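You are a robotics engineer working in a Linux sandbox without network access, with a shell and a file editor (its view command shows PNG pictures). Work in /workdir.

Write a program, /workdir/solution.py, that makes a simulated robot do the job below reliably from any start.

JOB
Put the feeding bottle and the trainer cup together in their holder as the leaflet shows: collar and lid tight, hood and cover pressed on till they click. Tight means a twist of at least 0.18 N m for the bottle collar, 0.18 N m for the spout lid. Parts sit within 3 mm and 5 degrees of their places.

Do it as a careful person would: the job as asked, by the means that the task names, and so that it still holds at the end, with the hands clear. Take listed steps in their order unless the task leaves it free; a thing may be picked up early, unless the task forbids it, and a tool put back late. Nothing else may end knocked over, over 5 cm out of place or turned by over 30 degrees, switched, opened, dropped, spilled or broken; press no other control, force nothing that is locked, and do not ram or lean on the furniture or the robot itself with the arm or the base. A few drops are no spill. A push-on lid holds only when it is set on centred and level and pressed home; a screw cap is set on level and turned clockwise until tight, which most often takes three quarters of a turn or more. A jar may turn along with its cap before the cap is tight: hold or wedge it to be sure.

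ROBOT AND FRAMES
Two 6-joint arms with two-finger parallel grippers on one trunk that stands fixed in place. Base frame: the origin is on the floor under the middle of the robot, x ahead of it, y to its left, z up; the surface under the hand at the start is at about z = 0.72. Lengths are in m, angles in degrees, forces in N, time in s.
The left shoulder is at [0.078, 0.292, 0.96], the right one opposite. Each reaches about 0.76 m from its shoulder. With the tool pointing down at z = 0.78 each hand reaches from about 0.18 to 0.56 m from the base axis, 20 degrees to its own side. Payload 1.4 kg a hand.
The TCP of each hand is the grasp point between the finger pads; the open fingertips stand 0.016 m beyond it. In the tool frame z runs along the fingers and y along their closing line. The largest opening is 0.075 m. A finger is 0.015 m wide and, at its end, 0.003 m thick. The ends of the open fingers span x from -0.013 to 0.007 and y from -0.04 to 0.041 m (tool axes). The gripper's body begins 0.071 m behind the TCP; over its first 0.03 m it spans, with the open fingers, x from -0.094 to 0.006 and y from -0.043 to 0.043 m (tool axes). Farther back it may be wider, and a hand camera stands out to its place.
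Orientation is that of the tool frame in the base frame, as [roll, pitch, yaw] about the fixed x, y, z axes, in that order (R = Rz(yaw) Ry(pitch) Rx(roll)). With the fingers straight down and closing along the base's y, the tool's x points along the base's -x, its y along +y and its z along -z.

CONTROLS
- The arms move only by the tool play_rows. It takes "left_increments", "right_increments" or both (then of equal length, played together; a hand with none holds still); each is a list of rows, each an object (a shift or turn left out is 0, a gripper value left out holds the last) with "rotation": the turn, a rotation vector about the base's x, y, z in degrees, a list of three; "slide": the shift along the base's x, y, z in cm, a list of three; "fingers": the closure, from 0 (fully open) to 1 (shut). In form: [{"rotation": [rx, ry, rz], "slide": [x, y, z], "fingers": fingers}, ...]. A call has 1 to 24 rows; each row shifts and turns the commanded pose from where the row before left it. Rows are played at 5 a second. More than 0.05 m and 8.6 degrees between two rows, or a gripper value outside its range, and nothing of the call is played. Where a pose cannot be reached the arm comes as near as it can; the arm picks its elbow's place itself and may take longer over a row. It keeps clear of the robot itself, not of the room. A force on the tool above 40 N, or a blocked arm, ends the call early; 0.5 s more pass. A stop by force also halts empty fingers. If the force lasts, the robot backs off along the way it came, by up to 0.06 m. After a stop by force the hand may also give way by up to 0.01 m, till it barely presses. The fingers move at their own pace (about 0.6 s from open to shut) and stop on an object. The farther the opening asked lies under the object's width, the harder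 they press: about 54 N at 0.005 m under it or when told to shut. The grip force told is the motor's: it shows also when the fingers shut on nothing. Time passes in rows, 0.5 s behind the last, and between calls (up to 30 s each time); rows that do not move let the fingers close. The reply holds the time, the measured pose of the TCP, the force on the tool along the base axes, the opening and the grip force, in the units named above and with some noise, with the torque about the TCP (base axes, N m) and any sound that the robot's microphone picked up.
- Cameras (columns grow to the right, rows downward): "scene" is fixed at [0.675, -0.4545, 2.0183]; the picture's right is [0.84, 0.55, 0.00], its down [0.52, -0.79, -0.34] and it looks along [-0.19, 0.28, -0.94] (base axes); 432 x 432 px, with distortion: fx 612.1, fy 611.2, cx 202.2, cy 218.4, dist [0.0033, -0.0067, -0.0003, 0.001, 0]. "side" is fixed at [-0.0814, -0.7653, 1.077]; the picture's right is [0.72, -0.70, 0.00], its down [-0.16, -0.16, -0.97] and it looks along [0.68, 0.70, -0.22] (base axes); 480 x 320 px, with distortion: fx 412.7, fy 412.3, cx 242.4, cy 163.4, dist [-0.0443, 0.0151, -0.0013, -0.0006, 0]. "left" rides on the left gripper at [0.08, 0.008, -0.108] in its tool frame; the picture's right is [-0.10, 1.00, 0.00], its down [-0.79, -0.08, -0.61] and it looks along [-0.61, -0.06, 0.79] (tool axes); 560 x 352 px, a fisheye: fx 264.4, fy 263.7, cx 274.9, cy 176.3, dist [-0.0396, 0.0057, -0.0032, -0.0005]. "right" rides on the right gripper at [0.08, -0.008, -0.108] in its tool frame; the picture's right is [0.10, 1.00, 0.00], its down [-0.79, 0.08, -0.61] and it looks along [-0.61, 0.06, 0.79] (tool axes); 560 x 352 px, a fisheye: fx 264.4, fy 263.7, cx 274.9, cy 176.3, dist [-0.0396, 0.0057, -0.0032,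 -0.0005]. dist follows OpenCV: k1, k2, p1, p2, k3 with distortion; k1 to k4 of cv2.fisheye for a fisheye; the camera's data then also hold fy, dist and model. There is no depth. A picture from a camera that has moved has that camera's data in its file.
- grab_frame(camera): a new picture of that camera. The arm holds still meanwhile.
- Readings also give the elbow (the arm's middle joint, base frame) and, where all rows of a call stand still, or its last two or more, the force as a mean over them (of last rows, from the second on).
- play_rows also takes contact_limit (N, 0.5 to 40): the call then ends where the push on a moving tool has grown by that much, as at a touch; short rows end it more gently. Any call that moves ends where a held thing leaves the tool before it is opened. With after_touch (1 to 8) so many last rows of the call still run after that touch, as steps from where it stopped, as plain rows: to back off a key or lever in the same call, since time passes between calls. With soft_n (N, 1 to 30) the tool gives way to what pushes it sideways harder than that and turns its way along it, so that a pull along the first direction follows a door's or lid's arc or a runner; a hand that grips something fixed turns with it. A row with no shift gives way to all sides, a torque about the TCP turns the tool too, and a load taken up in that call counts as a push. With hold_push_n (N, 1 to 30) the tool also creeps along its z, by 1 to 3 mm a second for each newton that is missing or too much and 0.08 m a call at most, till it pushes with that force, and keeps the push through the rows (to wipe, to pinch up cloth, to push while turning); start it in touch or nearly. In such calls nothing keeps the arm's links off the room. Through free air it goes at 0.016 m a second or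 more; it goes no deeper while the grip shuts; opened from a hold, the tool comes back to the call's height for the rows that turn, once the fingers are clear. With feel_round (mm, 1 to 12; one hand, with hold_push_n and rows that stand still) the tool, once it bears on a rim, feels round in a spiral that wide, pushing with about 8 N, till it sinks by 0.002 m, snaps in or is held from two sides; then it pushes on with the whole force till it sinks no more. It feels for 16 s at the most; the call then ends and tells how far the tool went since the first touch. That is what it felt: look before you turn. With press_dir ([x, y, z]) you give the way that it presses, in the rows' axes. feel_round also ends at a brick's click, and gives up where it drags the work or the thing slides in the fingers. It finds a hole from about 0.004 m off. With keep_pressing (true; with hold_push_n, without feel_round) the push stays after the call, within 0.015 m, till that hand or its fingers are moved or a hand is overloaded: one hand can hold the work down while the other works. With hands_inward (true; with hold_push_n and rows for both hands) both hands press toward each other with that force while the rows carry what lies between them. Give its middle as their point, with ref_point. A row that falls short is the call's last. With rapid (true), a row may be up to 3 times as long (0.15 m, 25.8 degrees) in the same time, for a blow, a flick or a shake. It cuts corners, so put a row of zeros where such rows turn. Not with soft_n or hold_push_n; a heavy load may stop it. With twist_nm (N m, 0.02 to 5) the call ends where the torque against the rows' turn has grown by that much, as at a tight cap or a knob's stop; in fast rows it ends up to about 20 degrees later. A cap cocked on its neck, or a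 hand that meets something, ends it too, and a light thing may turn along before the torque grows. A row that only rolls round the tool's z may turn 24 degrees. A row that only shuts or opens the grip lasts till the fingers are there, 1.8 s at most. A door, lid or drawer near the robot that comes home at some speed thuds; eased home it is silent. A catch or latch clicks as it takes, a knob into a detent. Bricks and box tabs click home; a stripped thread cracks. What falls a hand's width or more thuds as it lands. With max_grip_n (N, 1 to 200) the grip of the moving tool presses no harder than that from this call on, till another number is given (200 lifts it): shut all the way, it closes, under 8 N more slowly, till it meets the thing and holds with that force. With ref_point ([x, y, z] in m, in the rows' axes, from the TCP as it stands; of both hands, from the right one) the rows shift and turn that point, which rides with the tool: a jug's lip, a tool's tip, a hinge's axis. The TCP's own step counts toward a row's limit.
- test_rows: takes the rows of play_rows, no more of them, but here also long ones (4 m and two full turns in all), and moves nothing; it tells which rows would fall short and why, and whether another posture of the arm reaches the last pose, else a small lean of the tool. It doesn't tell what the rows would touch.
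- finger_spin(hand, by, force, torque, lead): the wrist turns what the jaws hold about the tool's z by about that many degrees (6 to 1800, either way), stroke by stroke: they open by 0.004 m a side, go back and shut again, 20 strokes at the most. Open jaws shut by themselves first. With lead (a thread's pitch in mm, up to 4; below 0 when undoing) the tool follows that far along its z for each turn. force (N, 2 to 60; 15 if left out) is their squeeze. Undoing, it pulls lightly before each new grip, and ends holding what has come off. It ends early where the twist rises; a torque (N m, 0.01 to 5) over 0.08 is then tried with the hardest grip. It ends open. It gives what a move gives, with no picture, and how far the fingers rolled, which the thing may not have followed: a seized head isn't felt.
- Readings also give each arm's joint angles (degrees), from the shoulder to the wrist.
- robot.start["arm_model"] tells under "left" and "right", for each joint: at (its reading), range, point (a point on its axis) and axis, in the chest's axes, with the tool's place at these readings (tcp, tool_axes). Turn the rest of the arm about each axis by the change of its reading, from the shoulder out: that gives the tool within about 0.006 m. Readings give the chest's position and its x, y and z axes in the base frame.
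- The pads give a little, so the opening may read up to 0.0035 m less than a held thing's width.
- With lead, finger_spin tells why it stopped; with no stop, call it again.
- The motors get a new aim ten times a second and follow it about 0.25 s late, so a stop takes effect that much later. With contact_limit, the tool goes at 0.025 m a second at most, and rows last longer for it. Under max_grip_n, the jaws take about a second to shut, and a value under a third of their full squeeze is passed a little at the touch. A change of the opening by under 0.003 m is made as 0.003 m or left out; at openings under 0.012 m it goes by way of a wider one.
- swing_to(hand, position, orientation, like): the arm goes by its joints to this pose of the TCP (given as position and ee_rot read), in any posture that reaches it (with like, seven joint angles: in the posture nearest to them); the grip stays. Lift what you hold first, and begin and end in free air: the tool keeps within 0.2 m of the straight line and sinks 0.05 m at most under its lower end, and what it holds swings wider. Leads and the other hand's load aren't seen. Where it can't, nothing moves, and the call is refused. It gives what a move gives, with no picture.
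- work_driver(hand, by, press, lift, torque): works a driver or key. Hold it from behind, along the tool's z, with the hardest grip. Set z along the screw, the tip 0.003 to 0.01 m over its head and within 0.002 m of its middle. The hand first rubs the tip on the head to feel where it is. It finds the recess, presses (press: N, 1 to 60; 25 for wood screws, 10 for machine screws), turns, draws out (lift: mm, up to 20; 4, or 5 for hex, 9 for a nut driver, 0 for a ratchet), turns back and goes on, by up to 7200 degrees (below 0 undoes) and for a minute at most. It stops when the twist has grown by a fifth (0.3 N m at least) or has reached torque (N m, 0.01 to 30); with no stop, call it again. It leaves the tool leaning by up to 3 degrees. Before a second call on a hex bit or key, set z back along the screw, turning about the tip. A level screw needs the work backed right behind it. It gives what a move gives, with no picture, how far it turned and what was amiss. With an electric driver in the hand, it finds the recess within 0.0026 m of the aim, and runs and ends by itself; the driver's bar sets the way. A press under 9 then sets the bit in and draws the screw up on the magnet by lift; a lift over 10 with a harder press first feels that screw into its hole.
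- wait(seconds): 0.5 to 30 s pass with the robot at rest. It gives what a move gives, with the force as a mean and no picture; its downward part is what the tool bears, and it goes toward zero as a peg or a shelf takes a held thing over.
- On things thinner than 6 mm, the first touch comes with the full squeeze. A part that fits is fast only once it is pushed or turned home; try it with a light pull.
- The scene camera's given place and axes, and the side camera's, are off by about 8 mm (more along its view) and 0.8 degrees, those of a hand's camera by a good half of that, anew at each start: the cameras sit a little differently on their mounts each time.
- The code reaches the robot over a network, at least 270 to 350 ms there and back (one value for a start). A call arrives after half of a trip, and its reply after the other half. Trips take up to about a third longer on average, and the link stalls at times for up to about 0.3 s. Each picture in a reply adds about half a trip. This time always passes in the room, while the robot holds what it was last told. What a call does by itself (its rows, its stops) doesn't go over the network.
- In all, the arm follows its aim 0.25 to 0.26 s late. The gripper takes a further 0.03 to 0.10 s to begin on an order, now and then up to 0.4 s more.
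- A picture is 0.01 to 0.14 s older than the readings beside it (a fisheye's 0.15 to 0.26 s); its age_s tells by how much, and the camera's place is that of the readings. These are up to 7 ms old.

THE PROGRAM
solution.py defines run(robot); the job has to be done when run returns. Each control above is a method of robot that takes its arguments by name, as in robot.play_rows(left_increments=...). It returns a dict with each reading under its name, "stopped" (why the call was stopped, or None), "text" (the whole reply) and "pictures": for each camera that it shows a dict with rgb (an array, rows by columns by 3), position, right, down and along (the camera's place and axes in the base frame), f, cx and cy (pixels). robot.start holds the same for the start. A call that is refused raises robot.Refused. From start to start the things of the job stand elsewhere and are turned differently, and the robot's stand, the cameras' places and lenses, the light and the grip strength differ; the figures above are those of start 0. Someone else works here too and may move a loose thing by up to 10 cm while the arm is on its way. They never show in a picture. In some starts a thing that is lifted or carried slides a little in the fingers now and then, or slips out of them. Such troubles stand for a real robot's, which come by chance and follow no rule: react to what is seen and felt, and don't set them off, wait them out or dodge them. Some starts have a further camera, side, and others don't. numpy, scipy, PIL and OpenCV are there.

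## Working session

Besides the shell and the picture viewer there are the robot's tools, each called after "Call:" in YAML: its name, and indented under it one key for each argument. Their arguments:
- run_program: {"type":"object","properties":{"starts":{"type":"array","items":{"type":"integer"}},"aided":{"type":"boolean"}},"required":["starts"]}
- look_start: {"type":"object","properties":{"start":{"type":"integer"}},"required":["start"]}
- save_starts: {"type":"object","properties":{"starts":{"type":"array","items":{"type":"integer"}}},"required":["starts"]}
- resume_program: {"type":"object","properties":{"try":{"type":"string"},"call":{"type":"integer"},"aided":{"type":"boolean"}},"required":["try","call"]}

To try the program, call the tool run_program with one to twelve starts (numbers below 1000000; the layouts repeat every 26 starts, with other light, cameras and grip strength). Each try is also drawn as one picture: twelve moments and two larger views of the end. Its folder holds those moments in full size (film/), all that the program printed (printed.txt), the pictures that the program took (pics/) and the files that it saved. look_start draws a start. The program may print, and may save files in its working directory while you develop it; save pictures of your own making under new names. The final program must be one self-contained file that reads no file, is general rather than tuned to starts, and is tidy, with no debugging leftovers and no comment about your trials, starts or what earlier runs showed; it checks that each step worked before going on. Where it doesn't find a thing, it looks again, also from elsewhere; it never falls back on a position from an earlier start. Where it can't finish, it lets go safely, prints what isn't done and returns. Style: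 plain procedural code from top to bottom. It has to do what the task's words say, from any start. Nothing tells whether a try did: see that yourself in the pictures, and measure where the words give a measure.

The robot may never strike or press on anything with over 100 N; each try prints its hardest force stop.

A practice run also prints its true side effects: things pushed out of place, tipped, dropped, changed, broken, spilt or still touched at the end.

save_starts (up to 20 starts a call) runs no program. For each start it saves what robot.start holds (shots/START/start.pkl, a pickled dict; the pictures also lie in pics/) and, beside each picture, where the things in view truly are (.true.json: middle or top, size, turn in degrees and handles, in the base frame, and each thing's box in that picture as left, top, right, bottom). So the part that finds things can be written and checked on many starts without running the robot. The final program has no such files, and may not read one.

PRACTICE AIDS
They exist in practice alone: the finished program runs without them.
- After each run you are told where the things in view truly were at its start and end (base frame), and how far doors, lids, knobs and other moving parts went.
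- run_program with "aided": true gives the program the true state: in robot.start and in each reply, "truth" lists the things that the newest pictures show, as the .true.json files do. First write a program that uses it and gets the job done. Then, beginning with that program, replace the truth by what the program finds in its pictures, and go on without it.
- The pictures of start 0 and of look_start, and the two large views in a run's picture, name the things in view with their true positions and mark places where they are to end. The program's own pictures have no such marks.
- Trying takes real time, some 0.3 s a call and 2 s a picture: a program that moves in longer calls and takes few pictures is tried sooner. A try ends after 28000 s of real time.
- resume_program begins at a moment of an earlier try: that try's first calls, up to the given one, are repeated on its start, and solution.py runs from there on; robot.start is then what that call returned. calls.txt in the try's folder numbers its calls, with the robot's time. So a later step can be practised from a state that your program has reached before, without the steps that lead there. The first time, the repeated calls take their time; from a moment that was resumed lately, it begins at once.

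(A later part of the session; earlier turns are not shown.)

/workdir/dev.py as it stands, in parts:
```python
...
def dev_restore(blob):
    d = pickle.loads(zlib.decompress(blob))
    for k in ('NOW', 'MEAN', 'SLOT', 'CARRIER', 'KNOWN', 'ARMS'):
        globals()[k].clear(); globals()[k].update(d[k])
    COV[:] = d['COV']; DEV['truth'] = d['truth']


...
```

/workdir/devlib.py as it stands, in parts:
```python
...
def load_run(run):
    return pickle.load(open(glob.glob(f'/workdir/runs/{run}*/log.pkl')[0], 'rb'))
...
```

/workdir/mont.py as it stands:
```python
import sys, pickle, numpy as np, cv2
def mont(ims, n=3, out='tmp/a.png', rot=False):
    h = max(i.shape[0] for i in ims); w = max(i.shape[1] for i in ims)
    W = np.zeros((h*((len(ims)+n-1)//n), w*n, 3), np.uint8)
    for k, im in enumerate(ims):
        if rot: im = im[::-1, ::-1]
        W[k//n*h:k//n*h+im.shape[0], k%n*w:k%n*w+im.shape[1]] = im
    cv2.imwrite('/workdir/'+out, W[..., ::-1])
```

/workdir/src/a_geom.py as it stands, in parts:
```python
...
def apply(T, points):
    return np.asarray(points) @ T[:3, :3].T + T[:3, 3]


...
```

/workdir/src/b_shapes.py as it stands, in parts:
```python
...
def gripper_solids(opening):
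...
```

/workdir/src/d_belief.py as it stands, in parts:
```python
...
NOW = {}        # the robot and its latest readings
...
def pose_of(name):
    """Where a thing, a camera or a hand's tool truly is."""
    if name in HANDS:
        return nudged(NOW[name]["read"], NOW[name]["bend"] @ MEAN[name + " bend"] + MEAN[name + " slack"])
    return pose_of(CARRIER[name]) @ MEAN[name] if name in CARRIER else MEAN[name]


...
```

```bash
cd /workdir; cat build.py dev.py devlib.py show.py s1.py trace.txt t5.py
```

```text
"""build.py            -> final solution
   build.py dev [script.py] [run n] -> dev build; with run n: state after call n of that run"""
import sys, glob, pickle, base64
src = ''.join(open(f).read() for f in sorted(glob.glob('/workdir/src/[a-z]_*.py')))
a = sys.argv[1:]
if a:
    a = a[1:]; script = ''
    if a and a[0].endswith('.py'): script = open(a[0]).read(); a = a[1:]
    state, n = None, 0
    if a:
        n = int(a[1]); state = base64.b64encode(pickle.load(open(f'/workdir/runs/{a[0]}/log.pkl', 'rb'))['states'][n]).decode()
    src += f"\nSTATE = {state!r}\nSTATE_N = {n}\nTRACE = {open('/workdir/trace.txt').read().split()}\n" + open('/workdir/dev.py').read() + '\n' + script
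open('/workdir/solution.py', 'w').write(src)


# ================================================================ dev only
import pickle, zlib, base64, traceback, time
np.set_printoptions(suppress=True, linewidth=200, precision=1)
TN = dict(bottle='feeding bottle', vent='vent tube', teat='bottle teat', collar='bottle collar', hood='bottle hood', cup='trainer cup',
          ring='handle ring', lid='spout lid', cover='spout cover', holder='twin holder')
DEV = dict(n=0, truth={}, looks=[], calls=[], states={}, focus=None, verbose=True)
CENTRE = dict(bottle=.064, vent=.045, teat=.021, collar=.012, hood=.0228, cup=.045, ring=-.0205, lid=.0245, cover=.0175, holder=.011)


def dev_state(small=False):
    now = {k: v for k, v in NOW.items() if k not in ('robot',)}
    now['reply'] = {k: v for k, v in NOW['reply'].items() if k not in ('pictures', 'arm_model')}
    return zlib.compress(pickle.dumps(dict(NOW=now, MEAN=MEAN, SLOT=SLOT, CARRIER=CARRIER, KNOWN=KNOWN, COV=COV, ARMS=ARMS, truth=DEV['truth'])), 1)


def dev_restore(blob):
    d = pickle.loads(zlib.decompress(blob))
    for k in ('NOW', 'MEAN', 'SLOT', 'CARRIER', 'KNOWN', 'ARMS'):
        globals()[k].clear(); globals()[k].update(d[k])
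    COV[:] = d['COV']; DEV['truth'] = d['truth']


class Spy:
    def __init__(s, robot):
        s.robot, s.start, s.Refused = robot, robot.start, robot.Refused

    def __getattr__(s, name):
        def call(**k):
            if 'reply' in NOW:
                DEV['states'][DEV['n']] = dev_state()
            r = getattr(s.robot, name)(**k)
            DEV['n'] += 1
            DEV['calls'].append(dict(n=DEV['n'], name=name, args=k, reply={a: b for a, b in r.items() if a != 'pictures'}))
            for t in r.get('truth') or []:
                DEV['truth'][t['name']] = dict(t, n=DEV['n'])
            if name == 'grab_frame':
                p = r['pictures'][k['camera']]
                DEV['looks'].append(dict(n=DEV['n'], cam=k['camera'], pic={a: b for a, b in p.items() if a != 'rgb'},
                                         png=cv2.imencode('.png', p['rgb'])[1], truth=r.get('truth')))
            elif name != 'test_rows':
                h = 'left' if 'left_increments' in k or k.get('hand') == 'left' else 'right'
                rows = k.get(h + '_increments', [])
                sl = np.sum([q.get('slide', [0, 0, 0]) for q in rows], 0) * 10 if rows else 0
                ro = np.sum([q.get('rotation', [0, 0, 0]) for q in rows], 0) if rows else 0
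                extra = {a: b for a, b in r.items() if not a.startswith(('stopped', 'left_', 'right_', 'chest', 'left joints', 'right joints')) and a not in ('text', 'pictures', 'truth', 'time_s', 'stopped')}
                opts = {a: b for a, b in k.items() if 'increments' not in a}
                moved = (np.array(r[h + '_position']) - NOW[h]['read'][:3, 3]) * 1000
                if DEV['verbose'] or r['stopped'] or extra:
                    print(f"  #{DEV['n']} t{r['time_s']:.0f} {h[0]} {len(rows)}x cmd{sl} rot{ro} mv{moved} F{np.array(r[h + '_wrist_force'])} Tz{r[h + '_torque'][2]:.2f} op{r[h + '_opening'] * 1000:.1f} g{r[h + '_grasp_force']:.0f}",
                          opts or '', r['stopped'] or '', extra or '')
            return r
        return call


def true_pose_text(name):
    t = DEV['truth'].get(TN.get(name))
    if not t or 'twin holder' not in DEV['truth']:
        return ''
    h = DEV['truth']['twin holder']
    rel = np.array(t['centre']) - h['centre'] + [0, 0, .011]
    mine = apply(pose_of(name), (0, 0, CENTRE[name])) - pose_of('holder')[:3, 3]
    return f"{name}{'' if t['n'] == DEV['n'] else '(old)'} true{(rel - [0, 0, CENTRE[name]]) * 1000} yaw{t.get('yaw')} tilt{t.get('tilt')} err{(mine - rel) * 1000} lean{lean_of(pose_of(name)):.1f}"


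_fit = fit
def fit(pic, *a, **k):
    good, bad = _fit(pic, *a, **k)
    f = DEV['focus']
    names = [f, STEPS[f]['base']] if f else []
    if DEV['verbose'] or bad:
        print(f" #{DEV['n']} fit {pic['name'][0]}", *[('' if n in good else '?') + true_pose_text(n) + ' |' for n in names if n in KNOWN and n != 'holder'], f'BAD {sorted(bad)}' if bad else '')
    return good, bad


def traced(fn):
    def inner(*a, **k):
        if a and isinstance(a[0], str) and a[0] in PARTS:
            DEV['focus'] = a[0]
        print(f"== #{DEV['n']} {fn.__name__}", *[x for x in a if not isinstance(x, (np.ndarray, dict))])
        return fn(*a, **k)
    return inner


for _n in TRACE:
    if _n in globals():
        globals()[_n] = traced(globals()[_n])

_run = run
def run(robot):
    spy = Spy(robot)
    for t in robot.start.get('truth') or []:
        DEV['truth'][t['name']] = dict(t, n=0)
    try:
        if STATE:
            dev_restore(base64.b64decode(STATE)); DEV['n'] = STATE_N
            NOW['robot'] = spy
            if 'left_position' in robot.start:
                note(robot.start)
            script()
        elif 'script' in globals():
            start_belief(spy); script()
        else:
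            _run(spy)
    except Exception:
        traceback.print_exc(file=__import__('sys').stdout)
    DEV['states'][DEV['n']] = dev_state()
    pickle.dump(dict(calls=DEV['calls'], start={a: b for a, b in robot.start.items() if a != 'pictures'}, looks=DEV['looks'], states=DEV['states']), open('log.pkl', 'wb'))
import glob, pickle, zlib, sys, re, json, time
for f in sorted(glob.glob('/workdir/src/[a-z]_*.py')): exec(compile(open(f).read(), f, 'exec'))
STATE=None; TRACE=[]
exec(open('/workdir/dev.py').read())
np.set_printoptions(suppress=True, linewidth=220, precision=2)
from mont import mont
def load_run(run):
    return pickle.load(open(glob.glob(f'/workdir/runs/{run}*/log.pkl')[0], 'rb'))
def pic_at(L, n):
    e = next(e for e in L['looks'] if e['n'] == n)
    return prepare(dict(e['pic'], rgb=cv2.imdecode(e['png'], 1), name=e['cam']))
def overlay(pic, k=2):
    im = cv2.resize(pic['rgb'], None, fx=k, fy=k, interpolation=cv2.INTER_CUBIC)
    cam = pose_of(pic['name']+' camera'); th = scene_things(pic['name'])
    e = expected_edges(pic, cam, th, [n for n in th if n not in HANDS or n == pic['name']])
    if len(e['points']):
        uv, n, g = edge_geometry(pic, cam, e)
        for p, c in zip(uv, e['contrast']):
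            q = (p+.5)*k-.5
            cv2.circle(im, (int(q[0]*16), int(q[1]*16)), 14, (255,0,0) if np.linalg.norm(c) > .12 else (255,255,0), -1, cv2.LINE_AA, 4)
    return im
def crop(im, pic, name, k, half=70):
    uv = (project(pic, apply(inverse(pose_of(pic['name']+' camera')), apply(pose_of(name), (0,0,CENTRE.get(name,0)))))*k).astype(int)
    im = np.pad(im, ((half*k,)*2, (half*k,)*2, (0,0)))
    uv = np.clip(uv, 0, np.array(im.shape[1::-1])-2*half*k)
    return im[uv[1]:uv[1]+2*half*k, uv[0]:uv[0]+2*half*k]
# show.py run name half k n1 n2 ... : crops with the belief after each look
from devlib import *
L = load_run(sys.argv[1]); name = sys.argv[2]; half, k = int(sys.argv[3]), int(sys.argv[4]); ims = []
for n in map(int, sys.argv[5:]):
    dev_restore(L['states'][abs(n)]); pic = pic_at(L, abs(n))
    im = overlay(pic, k) if n > 0 else cv2.resize(pic['rgb'], None, fx=k, fy=k, interpolation=cv2.INTER_CUBIC)
    im = crop(im, pic, name, k, half) if half else im
    im = np.ascontiguousarray(im[::-1, ::-1] if pic['name'] != 'scene' else im)
    cv2.putText(im, str(n), (5, 18), 0, .6, (255,255,255), 2); ims.append(im)
mont(ims, max(1, 1700//ims[0].shape[1]))
def script():
    DEV['verbose'] = False
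    survey()
    DEV['verbose'] = True
    for n in PARTS: fit_part(n)
    DEV['verbose'] = False
    for hand in HANDS: park(hand)
    print(' '*3000)
survey locate do_step pick set_down release screw_tight press_home align_handles
from devlib import *
L = load_run('011')
dev_restore(L['states'][113]); DEV['verbose']=True; DEV['focus']='teat'
calls = {c['n']: c for c in L['calls']}
ims=[]
for n in range(114, 137):
    c = calls[n]; DEV['n']=n
    for t in c['reply'].get('truth') or []: DEV['truth'][t['name']] = dict(t, n=n)
    if c['name']=='grab_frame':
        loosen('teat', *((2.5, 4) if n == 121 else (.5, 1)))
        pic = pic_at(L, n); fit(pic); ims.append(np.ascontiguousarray(crop(overlay(pic,3), pic, 'teat', 3, 55)[::-1,::-1]))
    else: note(c['reply'])
    if n == 114: attach('teat', 'left', spread(1,1,1,1)); doubt('teat', np.r_[0, .003, 0, 0,0,0]); centre_in_fingers('teat')
mont(ims, 3)
```

```bash
cd /workdir; ls runs | tail -8; grep -n -E "^==|twists|range|handles|TROUBLE|^(cup|ring|lid|cover|hood|collar|bottle|vent|teat) |heard|Traceback" runs/018_start0/printed.txt | cut -c1-200
```

```text
015_start0
015_start7
016_start0
016_start4
016_start7
017_start0
018_start0
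018_start7
1:== #0 survey
2:== #14 do_step bottle
3:== #14 locate bottle
4:bottle left 22 -15.0 -15.0
6:== #15 pick bottle left 22 -15.0
24:== #32 set_down bottle left -15.000232541373014
46:== #53 release bottle left
52:== #58 do_step vent
53:== #58 locate vent
54:vent right 38 45.0 0.0
57:== #60 pick vent right 38 45.0
75:== #77 set_down vent right 0.004257022185371736
101:== #102 release vent right
107:== #107 do_step teat
108:== #107 locate teat
109:teat left 22 0.0 -30.0
112:== #109 pick teat left 22 0.0
128:== #124 set_down teat left -30.00027092975129
146:== #141 release teat left
148:  #143 t208 l 3x cmd[0. 0. 0.] rot[0. 0. 0.] mv[0.2 0.3 0. ] F[-1.5  0.7 -0.2] Tz0.00 op47.1 g0 {'max_grip_n': 200}  {'heard': 'thud'}
152:== #146 do_step collar
153:== #146 locate collar
154:collar left 22 -15.0 -15.0
155:== #146 pick collar left 22 -15.0
169:== #159 set_down collar left -15.001148801905902
192:== #181 screw_tight collar left 22
193:range -104.80343864035949 30.196561359640512
195:twists []
209:twists [0.07, 0.03, 0.01]
225:twists [0.04, 0.04, 0.02]
241:twists [0.06, 0.02, 0.06]
257:twists [0.02, 0.04, 0.07]
273:twists [0.09, 0.05, 0.06]
289:twists [0.08, 0.02, 0.05]
303:twists [0.05, 0.02, 0.05]
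319:twists [0.4, 0.42, 0.39]
326:== #304 do_step hood
327:== #304 locate hood
328:hood left 22 -15.0 -15.0
329:== #304 pick hood left 22 -15.0
346:== #320 set_down hood left -14.99907544243835
370:== #343 press_home hood left
375:  #348 t557 l 3x cmd[-11.6   6.9 -14.3] rot[ 1.8  2.7 -0.7] mv[ 0.3 -0.1 -1.9] F[ 1.  -0.1 19.3] Tz0.01 op45.3 g31   {'heard': 'snap'}
376:== #348 release hood left
382:== #353 do_step cup
383:== #353 locate cup
384:cup right 22 15.0 -15.0
388:== #356 pick cup right 22 15.0
402:== #369 set_down cup right -14.999622469318632
422:== #388 release cup right
428:== #393 do_step ring
429:== #393 locate ring
430:ring right 22 0.0 15.0
431:== #393 pick ring right 22 0.0
447:== #408 set_down ring right 14.944500944285812
471:== #431 release ring right
477:== #436 do_step lid
478:== #436 locate lid
479:lid right 22 60.0 -45.0
480:== #436 pick lid right 22 60.0
499:== #454 set_down lid right -45.000133056953636
519:== #473 screw_tight lid right 22
520:range -24.969853003991325 95.03014699600868
522:twists []
538:twists [0.09, 0.09, 0.03]
554:twists [0.08, 0.06, 0.03]
570:twists [0.07, 0.07, 0.07]
586:twists [0.03, 0.07, 0.02]
601:twists [0.46, 0.48, 0.46]
605:== #551 align_handles right 22
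606:handles off 0.2695749639165115
610:== #554 do_step cover
611:== #554 locate cover
612:cover right 22 0.0 30.0
613:== #554 pick cover right 22 0.0
629:== #569 set_down cover right 30.002562238489944
653:== #592 press_home cover right
658:  #597 t922 r 3x cmd[-17.1  -8.2 -16.3] rot[-2.2  4.7  0.1] mv[-2.7  0.7 -1.9] F[-0.6 -0.9 21.5] Tz0.02 op53.7 g31   {'heard': 'snap'}
659:== #597 release cover right
```

```bash
cd /workdir; sed -n 109,152p runs/018_start0/printed.txt | cut -c1-260; sed -n 382,520p runs/018_start0/printed.txt | grep -E "fit|==" | cut -c1-260
```

```text
teat left 22 0.0 -30.0
  #108 t160 r 1x cmd[-1.7 -1.3 23.2] rot[-0.1  0.2  0. ] mv[ 0.  -0.9 23.3] F[2.2 2.2 0.2] Tz-0.03 op36.6 g0   
  #109 t165 r 17x cmd[-118.6 -396.7   26.6] rot[-8.  10.9 -2. ] mv[-120.2 -394.4   38.8] F[-1.6  1.4 -1.5] Tz-0.04 op74.7 g0   
== #109 pick teat left 22 0.0
  #110 t168 l 11x cmd[ 103.8 -206.7 -149.1] rot[ 3.1 -0.4 42.5] mv[ 101.2 -207.3 -146.7] F[-5.1  2.7  0.3] Tz-0.05 op47.1 g0   
  #111 t169 l 1x cmd[ -3.2   3.6 -16.6] rot[-0.3  0.8 -0.7] mv[  1.6   0.9 -12.2] F[-0.1 -0.3  1.1] Tz0.01 op47.1 g0   
  #112 t170 l 3x cmd[0. 0. 0.] rot[0. 0. 0.] mv[-0.2 -0.2 -0.5] F[ 0.7 -0.3  1.4] Tz0.00 op47.1 g0 {'max_grip_n': 200}  
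 #113 fit l teat true[-20. 145.   0.] yaw-90.0 tilt0 err[ 0.6  0.1 -0.1] lean0.3 | vent true[ 0. 53. 55.] yaw-77.0 tilt0 err[ 0.3  0.3 -0.1] lean0.9 | 
  #114 t174 l 8x cmd[ -2.6  -0.9 -48.5] rot[ 0.4 -0.1  0.4] mv[ -2.1  -0.7 -48.2] F[0.5 0.8 0.6] Tz0.00 op47.1 g0   
 #115 fit l teat true[-20. 145.   0.] yaw-90.0 tilt0 err[ 0.5  0.1 -0.1] lean0.2 | ?vent true[ 0. 53. 55.] yaw-77.0 tilt0 err[ 0.3  0.3 -0.1] lean0.9 | 
  #116 t176 l 2x cmd[-0.4 -1.1 -7.1] rot[ 0.1 -0.2  0.3] mv[-1.5  0.3 -8.8] F[-0.6  0.4  0.7] Tz0.00 op47.1 g0   
  #117 t177 l 1x cmd[ 8.5 -3.8  7.4] rot[-0.5 -1.3 -0.7] mv[ 2.1 -0.6  0.5] F[-2.5  1.5  0.2] Tz0.04 op47.1 g0   
  #118 t178 l 1x cmd[-1.9 -0.3  3.6] rot[-0.7  0.7  0.1] mv[-1.   0.7  0.7] F[-2.   1.3 -0.2] Tz-0.02 op47.1 g0   
  #119 t179 l 1x cmd[ 4.2 -2.8  2.9] rot[-0.3 -1.2 -0.4] mv[ 1.9 -1.2  0.5] F[ 0.3  0.4 -0.1] Tz0.03 op47.1 g0   
 #120 fit l teat true[-20. 145.   0.] yaw-90.0 tilt0 err[ 0.5  0.  -0.2] lean0.2 | ?vent true[ 0. 53. 55.] yaw-77.0 tilt0 err[ 0.3  0.3 -0.2] lean0.9 | 
  #121 t183 l 3x cmd[0. 0. 0.] rot[0. 0. 0.] mv[ 1.7 -2.2  1.1] F[ 0.1  0.6 -0.3] Tz0.02 op22.2 g5 {'max_grip_n': 4}  
 #122 fit l teat true[-20. 144.   0.] yaw-90.0 tilt0 err[ 0.4 -0.  -0. ] lean0.3 | ?vent true[ 0. 53. 55.] yaw-77.0 tilt0 err[ 0.3  0.2 -0.2] lean0.9 | 
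  #123 t185 l 3x cmd[-1.1  0.6 21.7] rot[0.1 0.3 0. ] mv[-1.6  1.7 19. ] F[ 3.  -2.  -2.5] Tz0.01 op22.2 g6   
 #124 fit l teat true[-22. 145.  19.] yaw-90.0 tilt0 err[-1.1  0.2 -0.7] lean0.6 | ?vent true[ 0. 53. 55.] yaw-77.0 tilt0 err[-0.1 -0.  -0.2] lean0.8 | 
== #124 set_down teat left -30.00027092975129
  #125 t188 l 6x cmd[ -4.2   2.3 144.3] rot[0. 0. 0.] mv[ -0.5   1.4 144.1] F[ 2.9 -0.9 -1.2] Tz0.00 op22.2 g6   
  #126 t190 l 7x cmd[ 21.2 -90.9 -13.2] rot[ -0.1   2.6 -31.1] mv[ 22.7 -92.1  -1.3] F[-3.1  3.8 -1.3] Tz0.04 op22.2 g5   
 #127 fit l teat true[ -1.  52. 161.] yaw-120.0 tilt1 err[-1.8  1.5  0.6] lean0.5 | vent true[ 0. 53. 55.] yaw-77.0 tilt0 err[-0.1  0.2 -0.1] lean0.8 | 
 #128 fit r ?teat true[ -1.  52. 161.] yaw-120.0 tilt1 err[-1.8  1.5  0.5] lean0.5 | ?vent true[ 0. 53. 55.] yaw-77.0 tilt0 err[-0.1  0.2 -0.1] lean0.8 | 
  #129 t193 l 2x cmd[  6.4   0.3 -10.2] rot[-0.3 -0.2  0.1] mv[ 3.6  0.  -9. ] F[-1.2  0.6  0.7] Tz0.07 op22.2 g5   
  #130 t194 l 1x cmd[-5.  -1.3  5.1] rot[-0.1 -0.2 -0.5] mv[-1.  -1.6 -0.7] F[ 2.5 -1.1  0.1] Tz0.07 op22.2 g5   
 #131 fit l teat true[  2.  50. 151.] yaw-121.0 tilt2 err[-2.3  2.   0.6] lean0.1 | vent true[ 0. 53. 55.] yaw-77.0 tilt0 err[-0.1  0.3 -0.1] lean0.8 | 
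 #132 fit r ?teat true[  2.  50. 151.] yaw-121.0 tilt2 err[-2.3  2.   0.6] lean0.1 | ?vent true[ 0. 53. 55.] yaw-77.0 tilt0 err[-0.   0.3 -0.1] lean0.8 | 
  #133 t196 l 1x cmd[ 2.7  3.  -0.5] rot[-0.3 -0.4  0.7] mv[ 0.   2.1 -4.5] F[ 3.3 -2.1  0.2] Tz0.05 op22.2 g5   
  #134 t197 l 1x cmd[-0.3 -4.6  1.6] rot[-0.1 -0.1 -0.1] mv[-1.  -1.7  0.1] F[-1.9  1.7 -0.6] Tz0.00 op22.2 g6   
  #135 t198 l 1x cmd[3.2 3.  1. ] rot[-0.2 -0.4  0.7] mv[2.2 0.7 1. ] F[ 1.   0.2 -0.5] Tz-0.01 op22.2 g5   
  #136 t200 l 1x cmd[-6.4 -0.4 -4. ] rot[ 0.8  1.1 -0.6] mv[-2.4 -0.4 -0.7] F[-1.6  0.5 -0.7] Tz0.00 op22.2 g6   
  #137 t200 l 1x cmd[ 5.5  1.4 -0.5] rot[-0.3 -0.6  0.4] mv[2.4 0.4 0.7] F[ 0.9 -0.3 -0.8] Tz-0.02 op22.2 g6   
 #138 fit l teat true[  2.  50. 147.] yaw-121.0 tilt1 err[-2.1  1.6  1.2] lean0.1 | vent true[ 0. 53. 55.] yaw-77.0 tilt0 err[ 0.2  0.4 -0.1] lean0.9 | 
  #139 t204 l 8x cmd[ -2.    4.7 -25.7] rot[ 1.2  1.  -0.2] mv[ 6.1 -2.2 -7.5] F[-1.3  0.1  2.9] Tz0.03 op22.2 g5   
 #140 fit l teat true[ 13.  44. 140.] yaw-128.0 tilt31 err[-4.7  3.3  2.2] lean2.5 | vent true[ 0. 53. 55.] yaw-77.0 tilt0 err[ 0.3  0.4 -0.1] lean0.9 | 
 #141 fit r ?teat true[ 13.  44. 140.] yaw-128.0 tilt31 err[-4.6  3.3  2.2] lean2.5 | ?vent true[ 0. 53. 55.] yaw-77.0 tilt0 err[ 0.3  0.4 -0.1] lean0.9 | 
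== #141 release teat left
  #142 t207 l 4x cmd[ 6.4 -6.6 16.3] rot[-1.7 -2.2  0.3] mv[ 0.  -0.9  0.7] F[-1.5  0.5 -0.7] Tz0.02 op22.2 g5   
  #143 t208 l 3x cmd[0. 0. 0.] rot[0. 0. 0.] mv[0.2 0.3 0. ] F[-1.5  0.7 -0.2] Tz0.00 op47.1 g0 {'max_grip_n': 200}  {'heard': 'thud'}
  #144 t210 l 5x cmd[ 0.4 -0.3 55.6] rot[-0.4 -0.6  0. ] mv[-0.3  0.4 44.5] F[ 2.4 -1.7 -1.3] Tz0.01 op47.1 g0   
 #145 fit l ?teat true[114. -26.   0.] yaw-92.0 tilt0 err[-112.9   78.2  136.3] lean0.6 | vent true[ 0. 53. 55.] yaw-77.0 tilt0 err[ 0.4  0.6 -0.1] lean0.9 | BAD ['teat']
 #146 fit r ?teat true[114. -26.   0.] yaw-92.0 tilt0 err[-112.7   78.1  136.3] lean0.6 | ?vent true[ 0. 53. 55.] yaw-77.0 tilt0 err[ 0.5  0.6 -0.1] lean0.9 | 
== #146 do_step collar
== #353 do_step cup
== #353 locate cup
== #356 pick cup right 22 15.0
 #360 fit r cup true[  85. -133.    0.] yaw-90.0 tilt0 err[ 0.  -0.6 -0.3] lean0.2 | 
 #362 fit r cup true[  85. -133.    0.] yaw-90.0 tilt0 err[ 0.1 -0.5 -0.2] lean0.2 | 
 #365 fit r cup true[  85. -133.    0.] yaw-90.0 tilt0 err[ 0.1 -0.5 -0.2] lean0.2 | 
 #367 fit r cup true[  85. -134.    0.] yaw-90.0 tilt0 err[ 0.2 -0.1  0.1] lean0.3 | 
 #369 fit r cup true[  82. -134.   16.] yaw-90.0 tilt1 err[-0.2 -0.2 -0.3] lean1.0 | 
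== #369 set_down cup right -14.999622469318632
 #372 fit r cup true[ -5. -53.  36.] yaw-104.0 tilt1 err[ 0.5 -0.  -0.3] lean0.6 | 
 #373 fit l ?cup true[ -5. -53.  36.] yaw-104.0 tilt1 err[ 0.3 -0.  -0.2] lean1.0 | 
 #378 fit r cup true[ -1. -52.  30.] yaw-105.0 tilt0 err[ 0.2 -0.   0.2] lean0.3 | 
 #379 fit l ?cup true[ -1. -52.  30.] yaw-105.0 tilt0 err[0.2 0.  0.2] lean0.1 | 
 #385 fit r cup true[ -2. -53.  25.] yaw-105.0 tilt0 err[-0.4 -0.1  0.3] lean0.3 | BAD ['collar']
 #387 fit r cup true[ -2. -52.   5.] yaw-105.0 tilt0 err[-0.3 -0.2  0.2] lean0.2 | 
 #388 fit l ?cup true[ -2. -52.   5.] yaw-105.0 tilt0 err[-0.3 -0.2  0.2] lean0.2 | 
== #388 release cup right
 #392 fit r cup true[ -2. -52.   5.] yaw-105.0 tilt0 err[ 0.7 -0.3  0.1] lean0.4 | 
 #393 fit l ?cup true[ -2. -52.   5.] yaw-105.0 tilt0 err[ 0.5 -0.3  0.1] lean0.3 | 
== #393 do_step ring
== #393 locate ring
== #393 pick ring right 22 0.0
 #398 fit r ring true[  69.  -226.    54.5] yaw0.0 tilt0 err[-0.2 -0.3  0.3] lean0.1 | cup true[ -2. -52.   5.] yaw-105.0 tilt0 err[ 0.2 -0.2  0.3] lean0.2 | 
 #400 fit r ring true[  69.  -226.    54.5] yaw0.0 tilt0 err[-0.2 -0.3  0.4] lean0.1 | cup true[ -2. -52.   5.] yaw-105.0 tilt0 err[ 0.1 -0.1  0.3] lean0.2 | 
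 #404 fit r ring true[  69.  -226.    54.5] yaw0.0 tilt0 err[-0.3 -0.3  0.4] lean0.1 | cup true[ -2. -52.   5.] yaw-105.0 tilt0 err[ 0.1 -0.1  0.3] lean0.2 | 
 #406 fit r ring true[  69.  -225.    54.5] yaw0.0 tilt0 err[-0.8 -0.4  0.4] lean0.4 | cup true[ -2. -52.   5.] yaw-105.0 tilt0 err[ 0.1 -0.2  0.3] lean0.2 | 
 #408 fit r ring true[  68.  -226.    74.5] yaw0.0 tilt1 err[-1.1  0.6  0.7] lean0.8 | cup true[ -2. -52.   5.] yaw-105.0 tilt0 err[ 0.1 -0.1  0.3] lean0.2 | 
== #408 set_down ring right 14.944500944285812
 #411 fit r ring true[ -3.  -52.  156.5] yaw15.0 tilt0 err[-0.5  0.1  0.5] lean0.1 | cup true[ -2. -52.   5.] yaw-105.0 tilt0 err[ 0.1 -0.   0.3] lean0.2 | 
 #412 fit l ?ring true[ -3.  -52.  156.5] yaw15.0 tilt0 err[-0.5  0.2  0.5] lean0.2 | ?cup true[ -2. -52.   5.] yaw-105.0 tilt0 err[ 0.1 -0.   0.3] lean0.2 | 
 #418 fit r ring true[ -1.  -51.  103.5] yaw15.0 tilt0 err[-1.2  0.2  0.2] lean0.6 | cup true[ -2. -52.   5.] yaw-105.0 tilt0 err[ 0.3 -0.2  0.3] lean0.3 | BAD ['collar']
 #419 fit l ?ring true[ -1.  -51.  103.5] yaw15.0 tilt0 err[-0.5  0.5 -0. ] lean0.1 | ?cup true[ -2. -52.   5.] yaw-105.0 tilt0 err[ 0.2 -0.2  0.3] lean0.3 | 
 #421 fit r ring true[ -2.  -50.  103.5] yaw15.0 tilt0 err[ 0.4 -0.6 -0. ] lean0.5 | cup true[ -2. -52.   5.] yaw-105.0 tilt0 err[ 0.4 -0.4  0.3] lean0.4 | BAD ['collar']
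 #422 fit l ?ring true[ -2.  -50.  103.5] yaw15.0 tilt0 err[ 0.8 -0.5 -0.2] lean0.2 | ?cup true[ -2. -52.   5.] yaw-105.0 tilt0 err[ 0.3 -0.4  0.3] lean0.4 | 
 #428 fit r ring true[  1.  -51.   98.5] yaw15.0 tilt0 err[ 0.  -0.4  0.4] lean0.2 | cup true[ -2. -52.   5.] yaw-105.0 tilt0 err[ 0.5 -0.3  0.3] lean0.4 | BAD ['collar']
 #430 fit r ?ring true[ -1.  -52.   92.5] yaw15.0 tilt25 err[ 5.6  2.2 -3.8] lean7.0 | ?cup true[  1. -51.   6.] yaw-105.0 tilt4 err[-2.2 -1.4 -0.8] lean0.5 | BAD ['collar']
 #431 fit l ?ring true[  0.  -51.   93.5] yaw15.0 tilt27 err[ 4.1  1.  -4.5] lean7.4 | ?cup true[  2. -51.   7.] yaw-105.0 tilt5 err[-3.1 -1.4 -1.8] lean0.5 | 
== #431 release ring right
 #435 fit r ring true[ -1.  -53.   72.5] yaw15.0 tilt0 err[-1.   0.   0.5] lean0.4 | cup true[ -1. -52.   5.] yaw-105.0 tilt0 err[-0.5 -0.8  0.3] lean0.5 | 
 #436 fit l ring true[ -1.  -53.   72.5] yaw15.0 tilt0 err[-0.4  0.2  0.3] lean0.4 | ?cup true[ -1. -52.   5.] yaw-105.0 tilt0 err[-0.5 -0.8  0.2] lean0.5 | 
== #436 do_step lid
== #436 locate lid
== #436 pick lid right 22 60.0
 #442 fit r lid true[ -21.  -146.    -0.5] yaw-90.0 tilt0 err[-0.1 -0.3  0.6] lean0.1 | cup true[ -1. -52.   5.] yaw-105.0 tilt0 err[-0.7 -0.7  0.3] lean0.5 | 
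 #445 fit r lid true[ -21.  -146.    -0.5] yaw-90.0 tilt0 err[-0.4 -0.2  0.6] lean0.1 | ?cup true[ -1. -52.   5.] yaw-105.0 tilt0 err[-0.7 -0.6  0.3] lean0.4 | 
 #450 fit r lid true[ -21.  -146.    -0.5] yaw-90.0 tilt0 err[-0.5 -0.3  0.6] lean0.1 | ?cup true[ -1. -52.   5.] yaw-105.0 tilt0 err[-0.5 -0.6  0.2] lean0.4 | 
 #452 fit r lid true[ -21.  -146.     0.5] yaw-90.0 tilt0 err[-0.9  0.1 -0.5] lean0.2 | ?cup true[ -1. -52.   5.] yaw-105.0 tilt0 err[-0.5 -0.6  0.2] lean0.4 | 
 #454 fit r lid true[ -22.  -146.    18.5] yaw-90.0 tilt0 err[-1.  -0.5 -0.4] lean0.6 | ?cup true[ -1. -52.   5.] yaw-105.0 tilt0 err[-0.6 -0.5  0.2] lean0.4 | 
== #454 set_down lid right -45.000133056953636
 #457 fit r lid true[ -2.  -52.  111.5] yaw-135.0 tilt0 err[-1.  -0.3 -0.4] lean0.6 | cup true[ -1. -52.   5.] yaw-105.0 tilt0 err[-0.6 -0.7  0.2] lean0.4 | BAD ['collar']
 #458 fit l ?lid true[ -2.  -52.  111.5] yaw-135.0 tilt0 err[-1.  -0.3 -0.4] lean0.6 | ?cup true[ -1. -52.   5.] yaw-105.0 tilt0 err[-0.5 -0.6  0.2] lean0.4 | 
 #463 fit r lid true[ -3.  -53.   98.5] yaw-135.0 tilt1 err[-1.2 -0.1 -0.1] lean1.0 | cup true[ -1. -52.   5.] yaw-105.0 tilt0 err[-0.3 -0.7  0.2] lean0.4 | BAD ['collar']
 #464 fit l ?lid true[ -3.  -53.   98.5] yaw-135.0 tilt1 err[-1.2 -0.1 -0.1] lean1.0 | ?cup true[ -1. -52.   5.] yaw-105.0 tilt0 err[-0.2 -0.6  0.2] lean0.4 | 
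 #470 fit r lid true[ -3.  -52.   97.5] yaw-135.0 tilt0 err[-0.6 -0.2  0.6] lean0.7 | cup true[ -1. -52.   5.] yaw-105.0 tilt0 err[ 0.1 -0.7  0.2] lean0.5 | 
 #472 fit r lid true[ -1.  -52.   81.5] yaw-135.0 tilt0 err[-0.5 -0.5  0.2] lean0.3 | cup true[  0. -53.   5.] yaw-106.0 tilt0 err[-0.3  0.2  0.2] lean0.5 | BAD ['ring']
 #473 fit l ?lid true[  0.  -52.   81.5] yaw-135.0 tilt0 err[-1.5 -0.5  0.2] lean0.3 | ?cup true[  0. -53.   5.] yaw-106.0 tilt0 err[-0.1  0.3  0.2] lean0.5 | 
== #473 screw_tight lid right 22
```

```bash
cd /workdir; python3 show.py 018_start0 teat 50 4 122 124 127 128 131 132 138 140 141 -138 -140 -141
```

```text
(no output)
```

View /workdir/tmp/a.png

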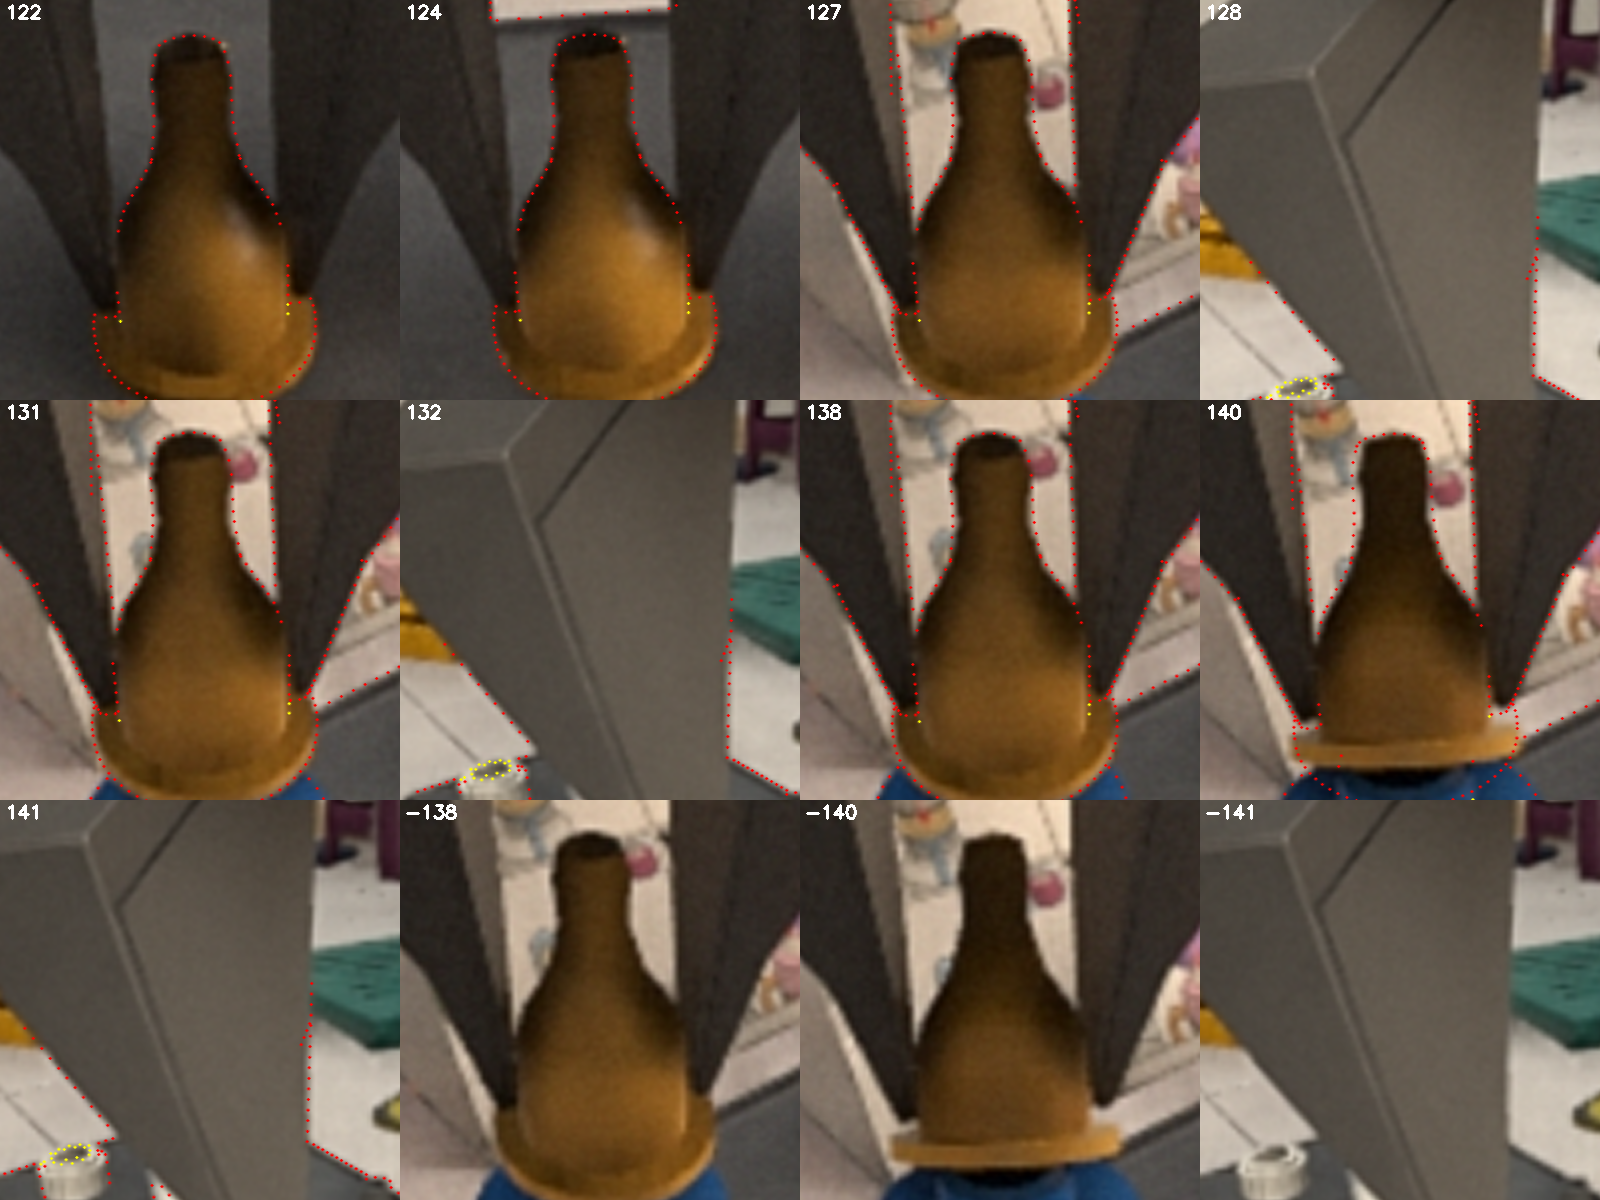

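```bash
cd /workdir; python3 show.py 018_start0 teat 0 1 128 132 373 412 419 431 458 473 436
```

```text
(no output)
```

View /workdir/tmp/a.png

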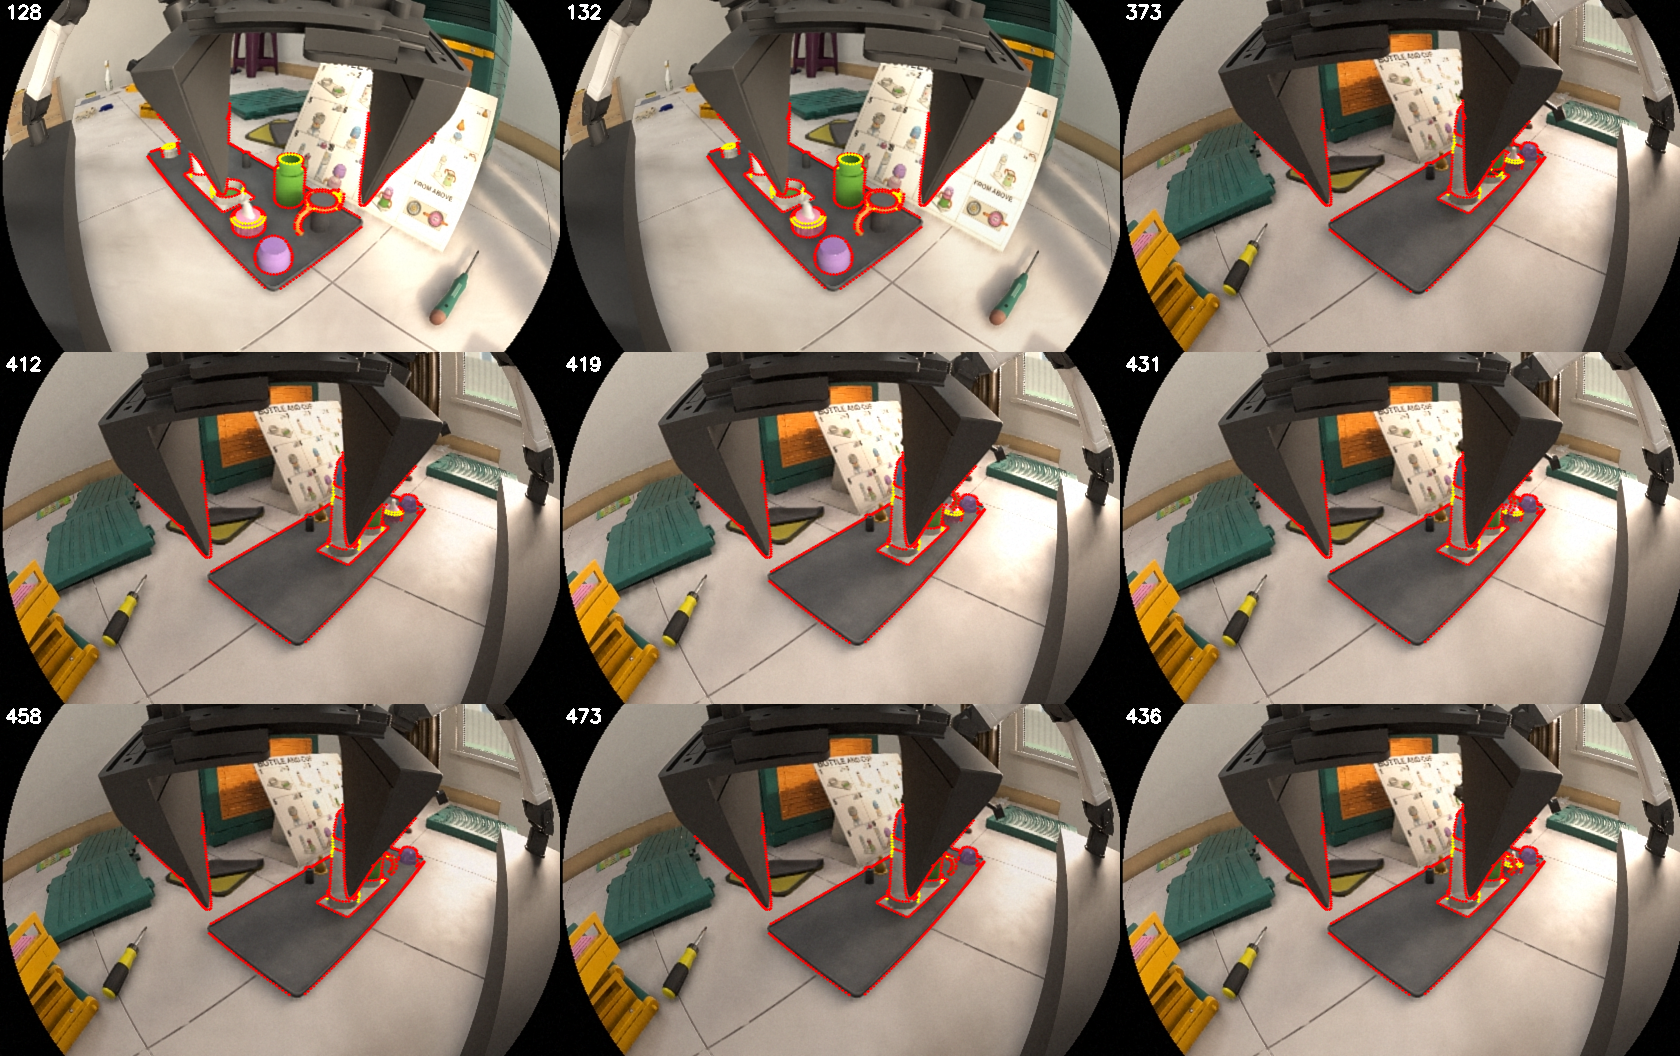

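```bash
cd /workdir; grep -n -A24 "pick vent" runs/018_start7/printed.txt | cut -c1-230; grep -n -E "twists|range|handles|TROUBLE|^(cup|ring|lid|cover|hood|collar|bottle|vent|teat) |heard|Traceback" runs/018_start7/printed.txt | cut -c1-170
```

```text
48:== #51 pick vent left 46 -60.0
49-  #52 t87 l 2x cmd[-0.2  0.1 26. ] rot[0.  0.1 0. ] mv[ 0.7 -0.2 26.3] F[-1.   0.4 -2. ] Tz0.02 op71.9 g0   
50-  #53 t90 l 8x cmd[105.4 -15.7 -13.2] rot[-15.5 -16.3 -30.6] mv[104.  -16.8   3.5] F[-5.5  1.8 -0.4] Tz0.05 op36.8 g0   
51-  #54 t91 l 3x cmd[ -7.3  -0.6 -70.6] rot[1.3 1.1 0. ] mv[ -3.1  -1.6 -64.5] F[ 3.6 -0.8  0.1] Tz-0.01 op36.8 g0   
52-  #55 t93 l 3x cmd[0. 0. 0.] rot[0. 0. 0.] mv[-0.2  0.1 -0.7] F[ 0.5 -0.3  0.3] Tz0.03 op36.8 g0 {'max_grip_n': 200}  
53- #56 fit l vent true[102.  30.   0.] yaw-90.0 tilt0 err[ 0.3 -0.7 -0. ] lean1.0 | bottle true[ 1. 51.  5.] yaw-105.0 tilt0 err[-0.1  0.7 -0. ] lean0.2 | 
54-  #57 t95 l 3x cmd[  1.1   5.3 -19.4] rot[-0.2  0.   0.3] mv[  0.9   3.4 -18.6] F[ 3.7 -1.3  0.7] Tz0.03 op36.8 g0   
55- #58 fit l vent true[102.  30.   0.] yaw-90.0 tilt0 err[ 0.3 -0.6 -0. ] lean1.0 | bottle true[ 1. 51.  5.] yaw-105.0 tilt0 err[-0.2  0.6 -0. ] lean0.1 | 
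56-  #59 t98 l 2x cmd[-1.1 -1.1 -7.3] rot[-0.5  0.6  0.4] mv[-0.7  0.2 -7.5] F[1.  0.6 0.9] Tz-0.06 op36.8 g0   
57-  #60 t98 l 1x cmd[ 2.8 -3.7 16.6] rot[-0.3 -1.7 -0.2] mv[ 0.8 -2.1  0.2] F[ 2.6 -0.8 -0.4] Tz0.01 op36.8 g0   
58-  #61 t100 l 1x cmd[ 0.4  5.5 -1.3] rot[ 0.6  0.1 -0.1] mv[ 0.9  2.6 -0.6] F[ 3.1 -1.3 -1.2] Tz0.03 op36.8 g0   
59-  #62 t101 l 1x cmd[-1.4 -5.1  0.6] rot[-0.3  0.1 -0. ] mv[-1.8 -2.3 -0.2] F[ 2.9 -0.7 -1.5] Tz-0.01 op36.8 g0   
60- #63 fit l vent true[102.  30.   0.] yaw-90.0 tilt0 err[ 0.1 -0.7  0. ] lean1.0 | bottle true[ 1. 51.  5.] yaw-105.0 tilt0 err[-0.1  0.4 -0. ] lean0.1 | 
61-  #64 t105 l 3x cmd[0. 0. 0.] rot[0. 0. 0.] mv[-0.4  3.3  5.7] F[-1.9  1.1  0.1] Tz0.00 op0.0 g15 {'max_grip_n': 20}  
62- #65 fit l vent true[103.  29.   1.] yaw-96.0 tilt2 err[-0.7 -0.3 -0.8] lean1.0 | bottle true[ 1. 51.  5.] yaw-105.0 tilt0 err[-0.1  0.2  0. ] lean0.2 | BAD ['left']
63-  #66 t108 l 6x cmd[ 0.7  1.9 54. ] rot[-0.2  0.1  0.1] mv[-1.2  1.1 38.5] F[ 2.4 -1.6 -1.1] Tz0.00 op0.0 g14   
64- #67 fit l ?vent true[103.  30.   1.] yaw-96.0 tilt2 err[-2.6 -0.3 36.4] lean1.7 | bottle true[ 1. 51.  5.] yaw-105.0 tilt0 err[-0.1  0.3  0. ] lean0.2 | BAD ['left', 'vent']
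65-== #67 set_down vent left 30.003979580476695
66-  #68 t111 l 5x cmd[-2.8  1.6 96.7] rot[0.8 2.2 0.1] mv[  0.7   0.6 118.4] F[-6.9  2.3 -1.8] Tz0.00 op0.0 g15   
67-  #69 t114 l 7x cmd[-109.    16.7   15.1] rot[-2.6 -3.  31.7] mv[-109.3   16.3    3.8] F[ 4.4 -1.9  0.8] Tz-0.12 op0.0 g14   
68-  #70 t115 l 1x cmd[  1.    0.2 -23.9] rot[ 1.5  1.2 -0.6] mv[ 1.3  0.1 -9.6] F[-1.5  1.1  1.2] Tz-0.01 op0.0 g15   
69- #71 fit l ?vent true[103.  30.   1.] yaw-96.0 tilt2 err[-101.1   21.2  149.3] lean0.5 | bottle true[ 1. 51.  5.] yaw-105.0 tilt0 err[-0.1  0.4 -0. ] lean0.2 | BAD ['left', 'vent']
70- #72 fit r ?vent true[103.  30.   1.] yaw-96.0 tilt2 err[-101.2   21.3  149.3] lean0.5 | ?bottle true[ 1. 51.  5.] yaw-105.0 tilt0 err[-0.2  0.5 -0. ] lean0.1 | 
71-  #73 t118 l 2x cmd[ -0.7   0.2 -11.3] rot[-0.5  0.6  0.6] mv[ -1.8  -0.3 -14.1] F[-0.6  0.1 -0.4] Tz-0.10 op0.0 g15   
72-  #74 t121 l 10x cmd[  0.3   3.2 -58.5] rot[ 0.6 -0.3 -0.3] mv[  0.    1.3 -56.8] F[-0.6  1.4  0.8] Tz-0.02 op0.0 g15   
4:bottle left 22 -15.0 -15.0
47:vent left 46 -60.0 30.0
93:teat left 22 0.0 -30.0
137:collar left 22 -15.0 -15.0
176:range -94.63217715398423 40.36782284601576
178:twists []
194:twists [0.08, 0.01, 0.05]
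210:twists [0.03, 0.06, 0.05]
225:twists [0.05, 0.12, 0.08]
241:twists [0.05, 0.07, 0.06]
257:twists [0.1, 0.03, 0.05]
272:twists [0.04, 0.11, 0.05]
285:twists [0.09, 0.03, 0.02]
298:twists [0.52, 0.43, 0.46]
307:hood left 22 0.0 -30.0
357:  #330 t546 l 3x cmd[-14.5   6.  -10.8] rot[ 2.3  2.7 -0.6] mv[-2.3 -0.7 -1.2] F[ 2.3 -2.  17. ] Tz0.01 op46.7 g29   {'heard': 'snap'}
366:cup right 22 15.0 0.0
419:ring right 22 0.0 15.0
464:lid right 30 45.0 -15.0
500:range -19.78131150806971 100.2186884919303
502:twists []
518:twists [0.09, 0.08, 0.08]
534:twists [0.09, 0.04, 0.1]
550:twists [0.06, 0.05, 0.06]
563:twists [0.08, 0.06, 0.11]
579:twists [0.31, 0.42, 0.39]
583:== #529 align_handles right 30
584:handles off -6.021512527243203
595:handles off 0.05084665687158463
601:cover right 22 15.0 30.0
644:  #582 t932 r 3x cmd[-16.9  -6.8 -22.3] rot[-2.8  3.9  0.2] mv[-2.5  0.5 -2.5] F[-2.2 -0.4 21.9] Tz0.00 op51.9 g29   {'heard': 'snap'}
```

```bash
cd /workdir; python3 show.py 018_start7 vent 55 4 58 -63 63 -65; python3 - <<'E'
from devlib import *
L=load_run('018_start7')
for n in (58,63,64):
    dev_restore(L['states'][n]); T=pose_of('left'); v=pose_of('vent')
    for s in gripper_solids(NOW['left']['opening'])[:1]:
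        P=apply(inverse(v),apply(T,s['corners']))*1000
        print(n, P[P[:,2].argsort()][:4].round(1).tolist())
E
```

```text
58 [[-17.4, -6.9, 87.7], [-19.5, -8.2, 87.8], [-19.8, -2.7, 90.8], [-22.5, -4.2, 90.9]]
63 [[-17.3, -6.8, 79.1], [-19.4, -8.0, 79.1], [-19.7, -2.5, 82.1], [-22.3, -4.1, 82.2]]
64 [[-2.9, 4.9, 84.8], [-5.1, 3.6, 84.8], [-5.4, 9.0, 87.8], [-8.1, 7.4, 87.8]]
```

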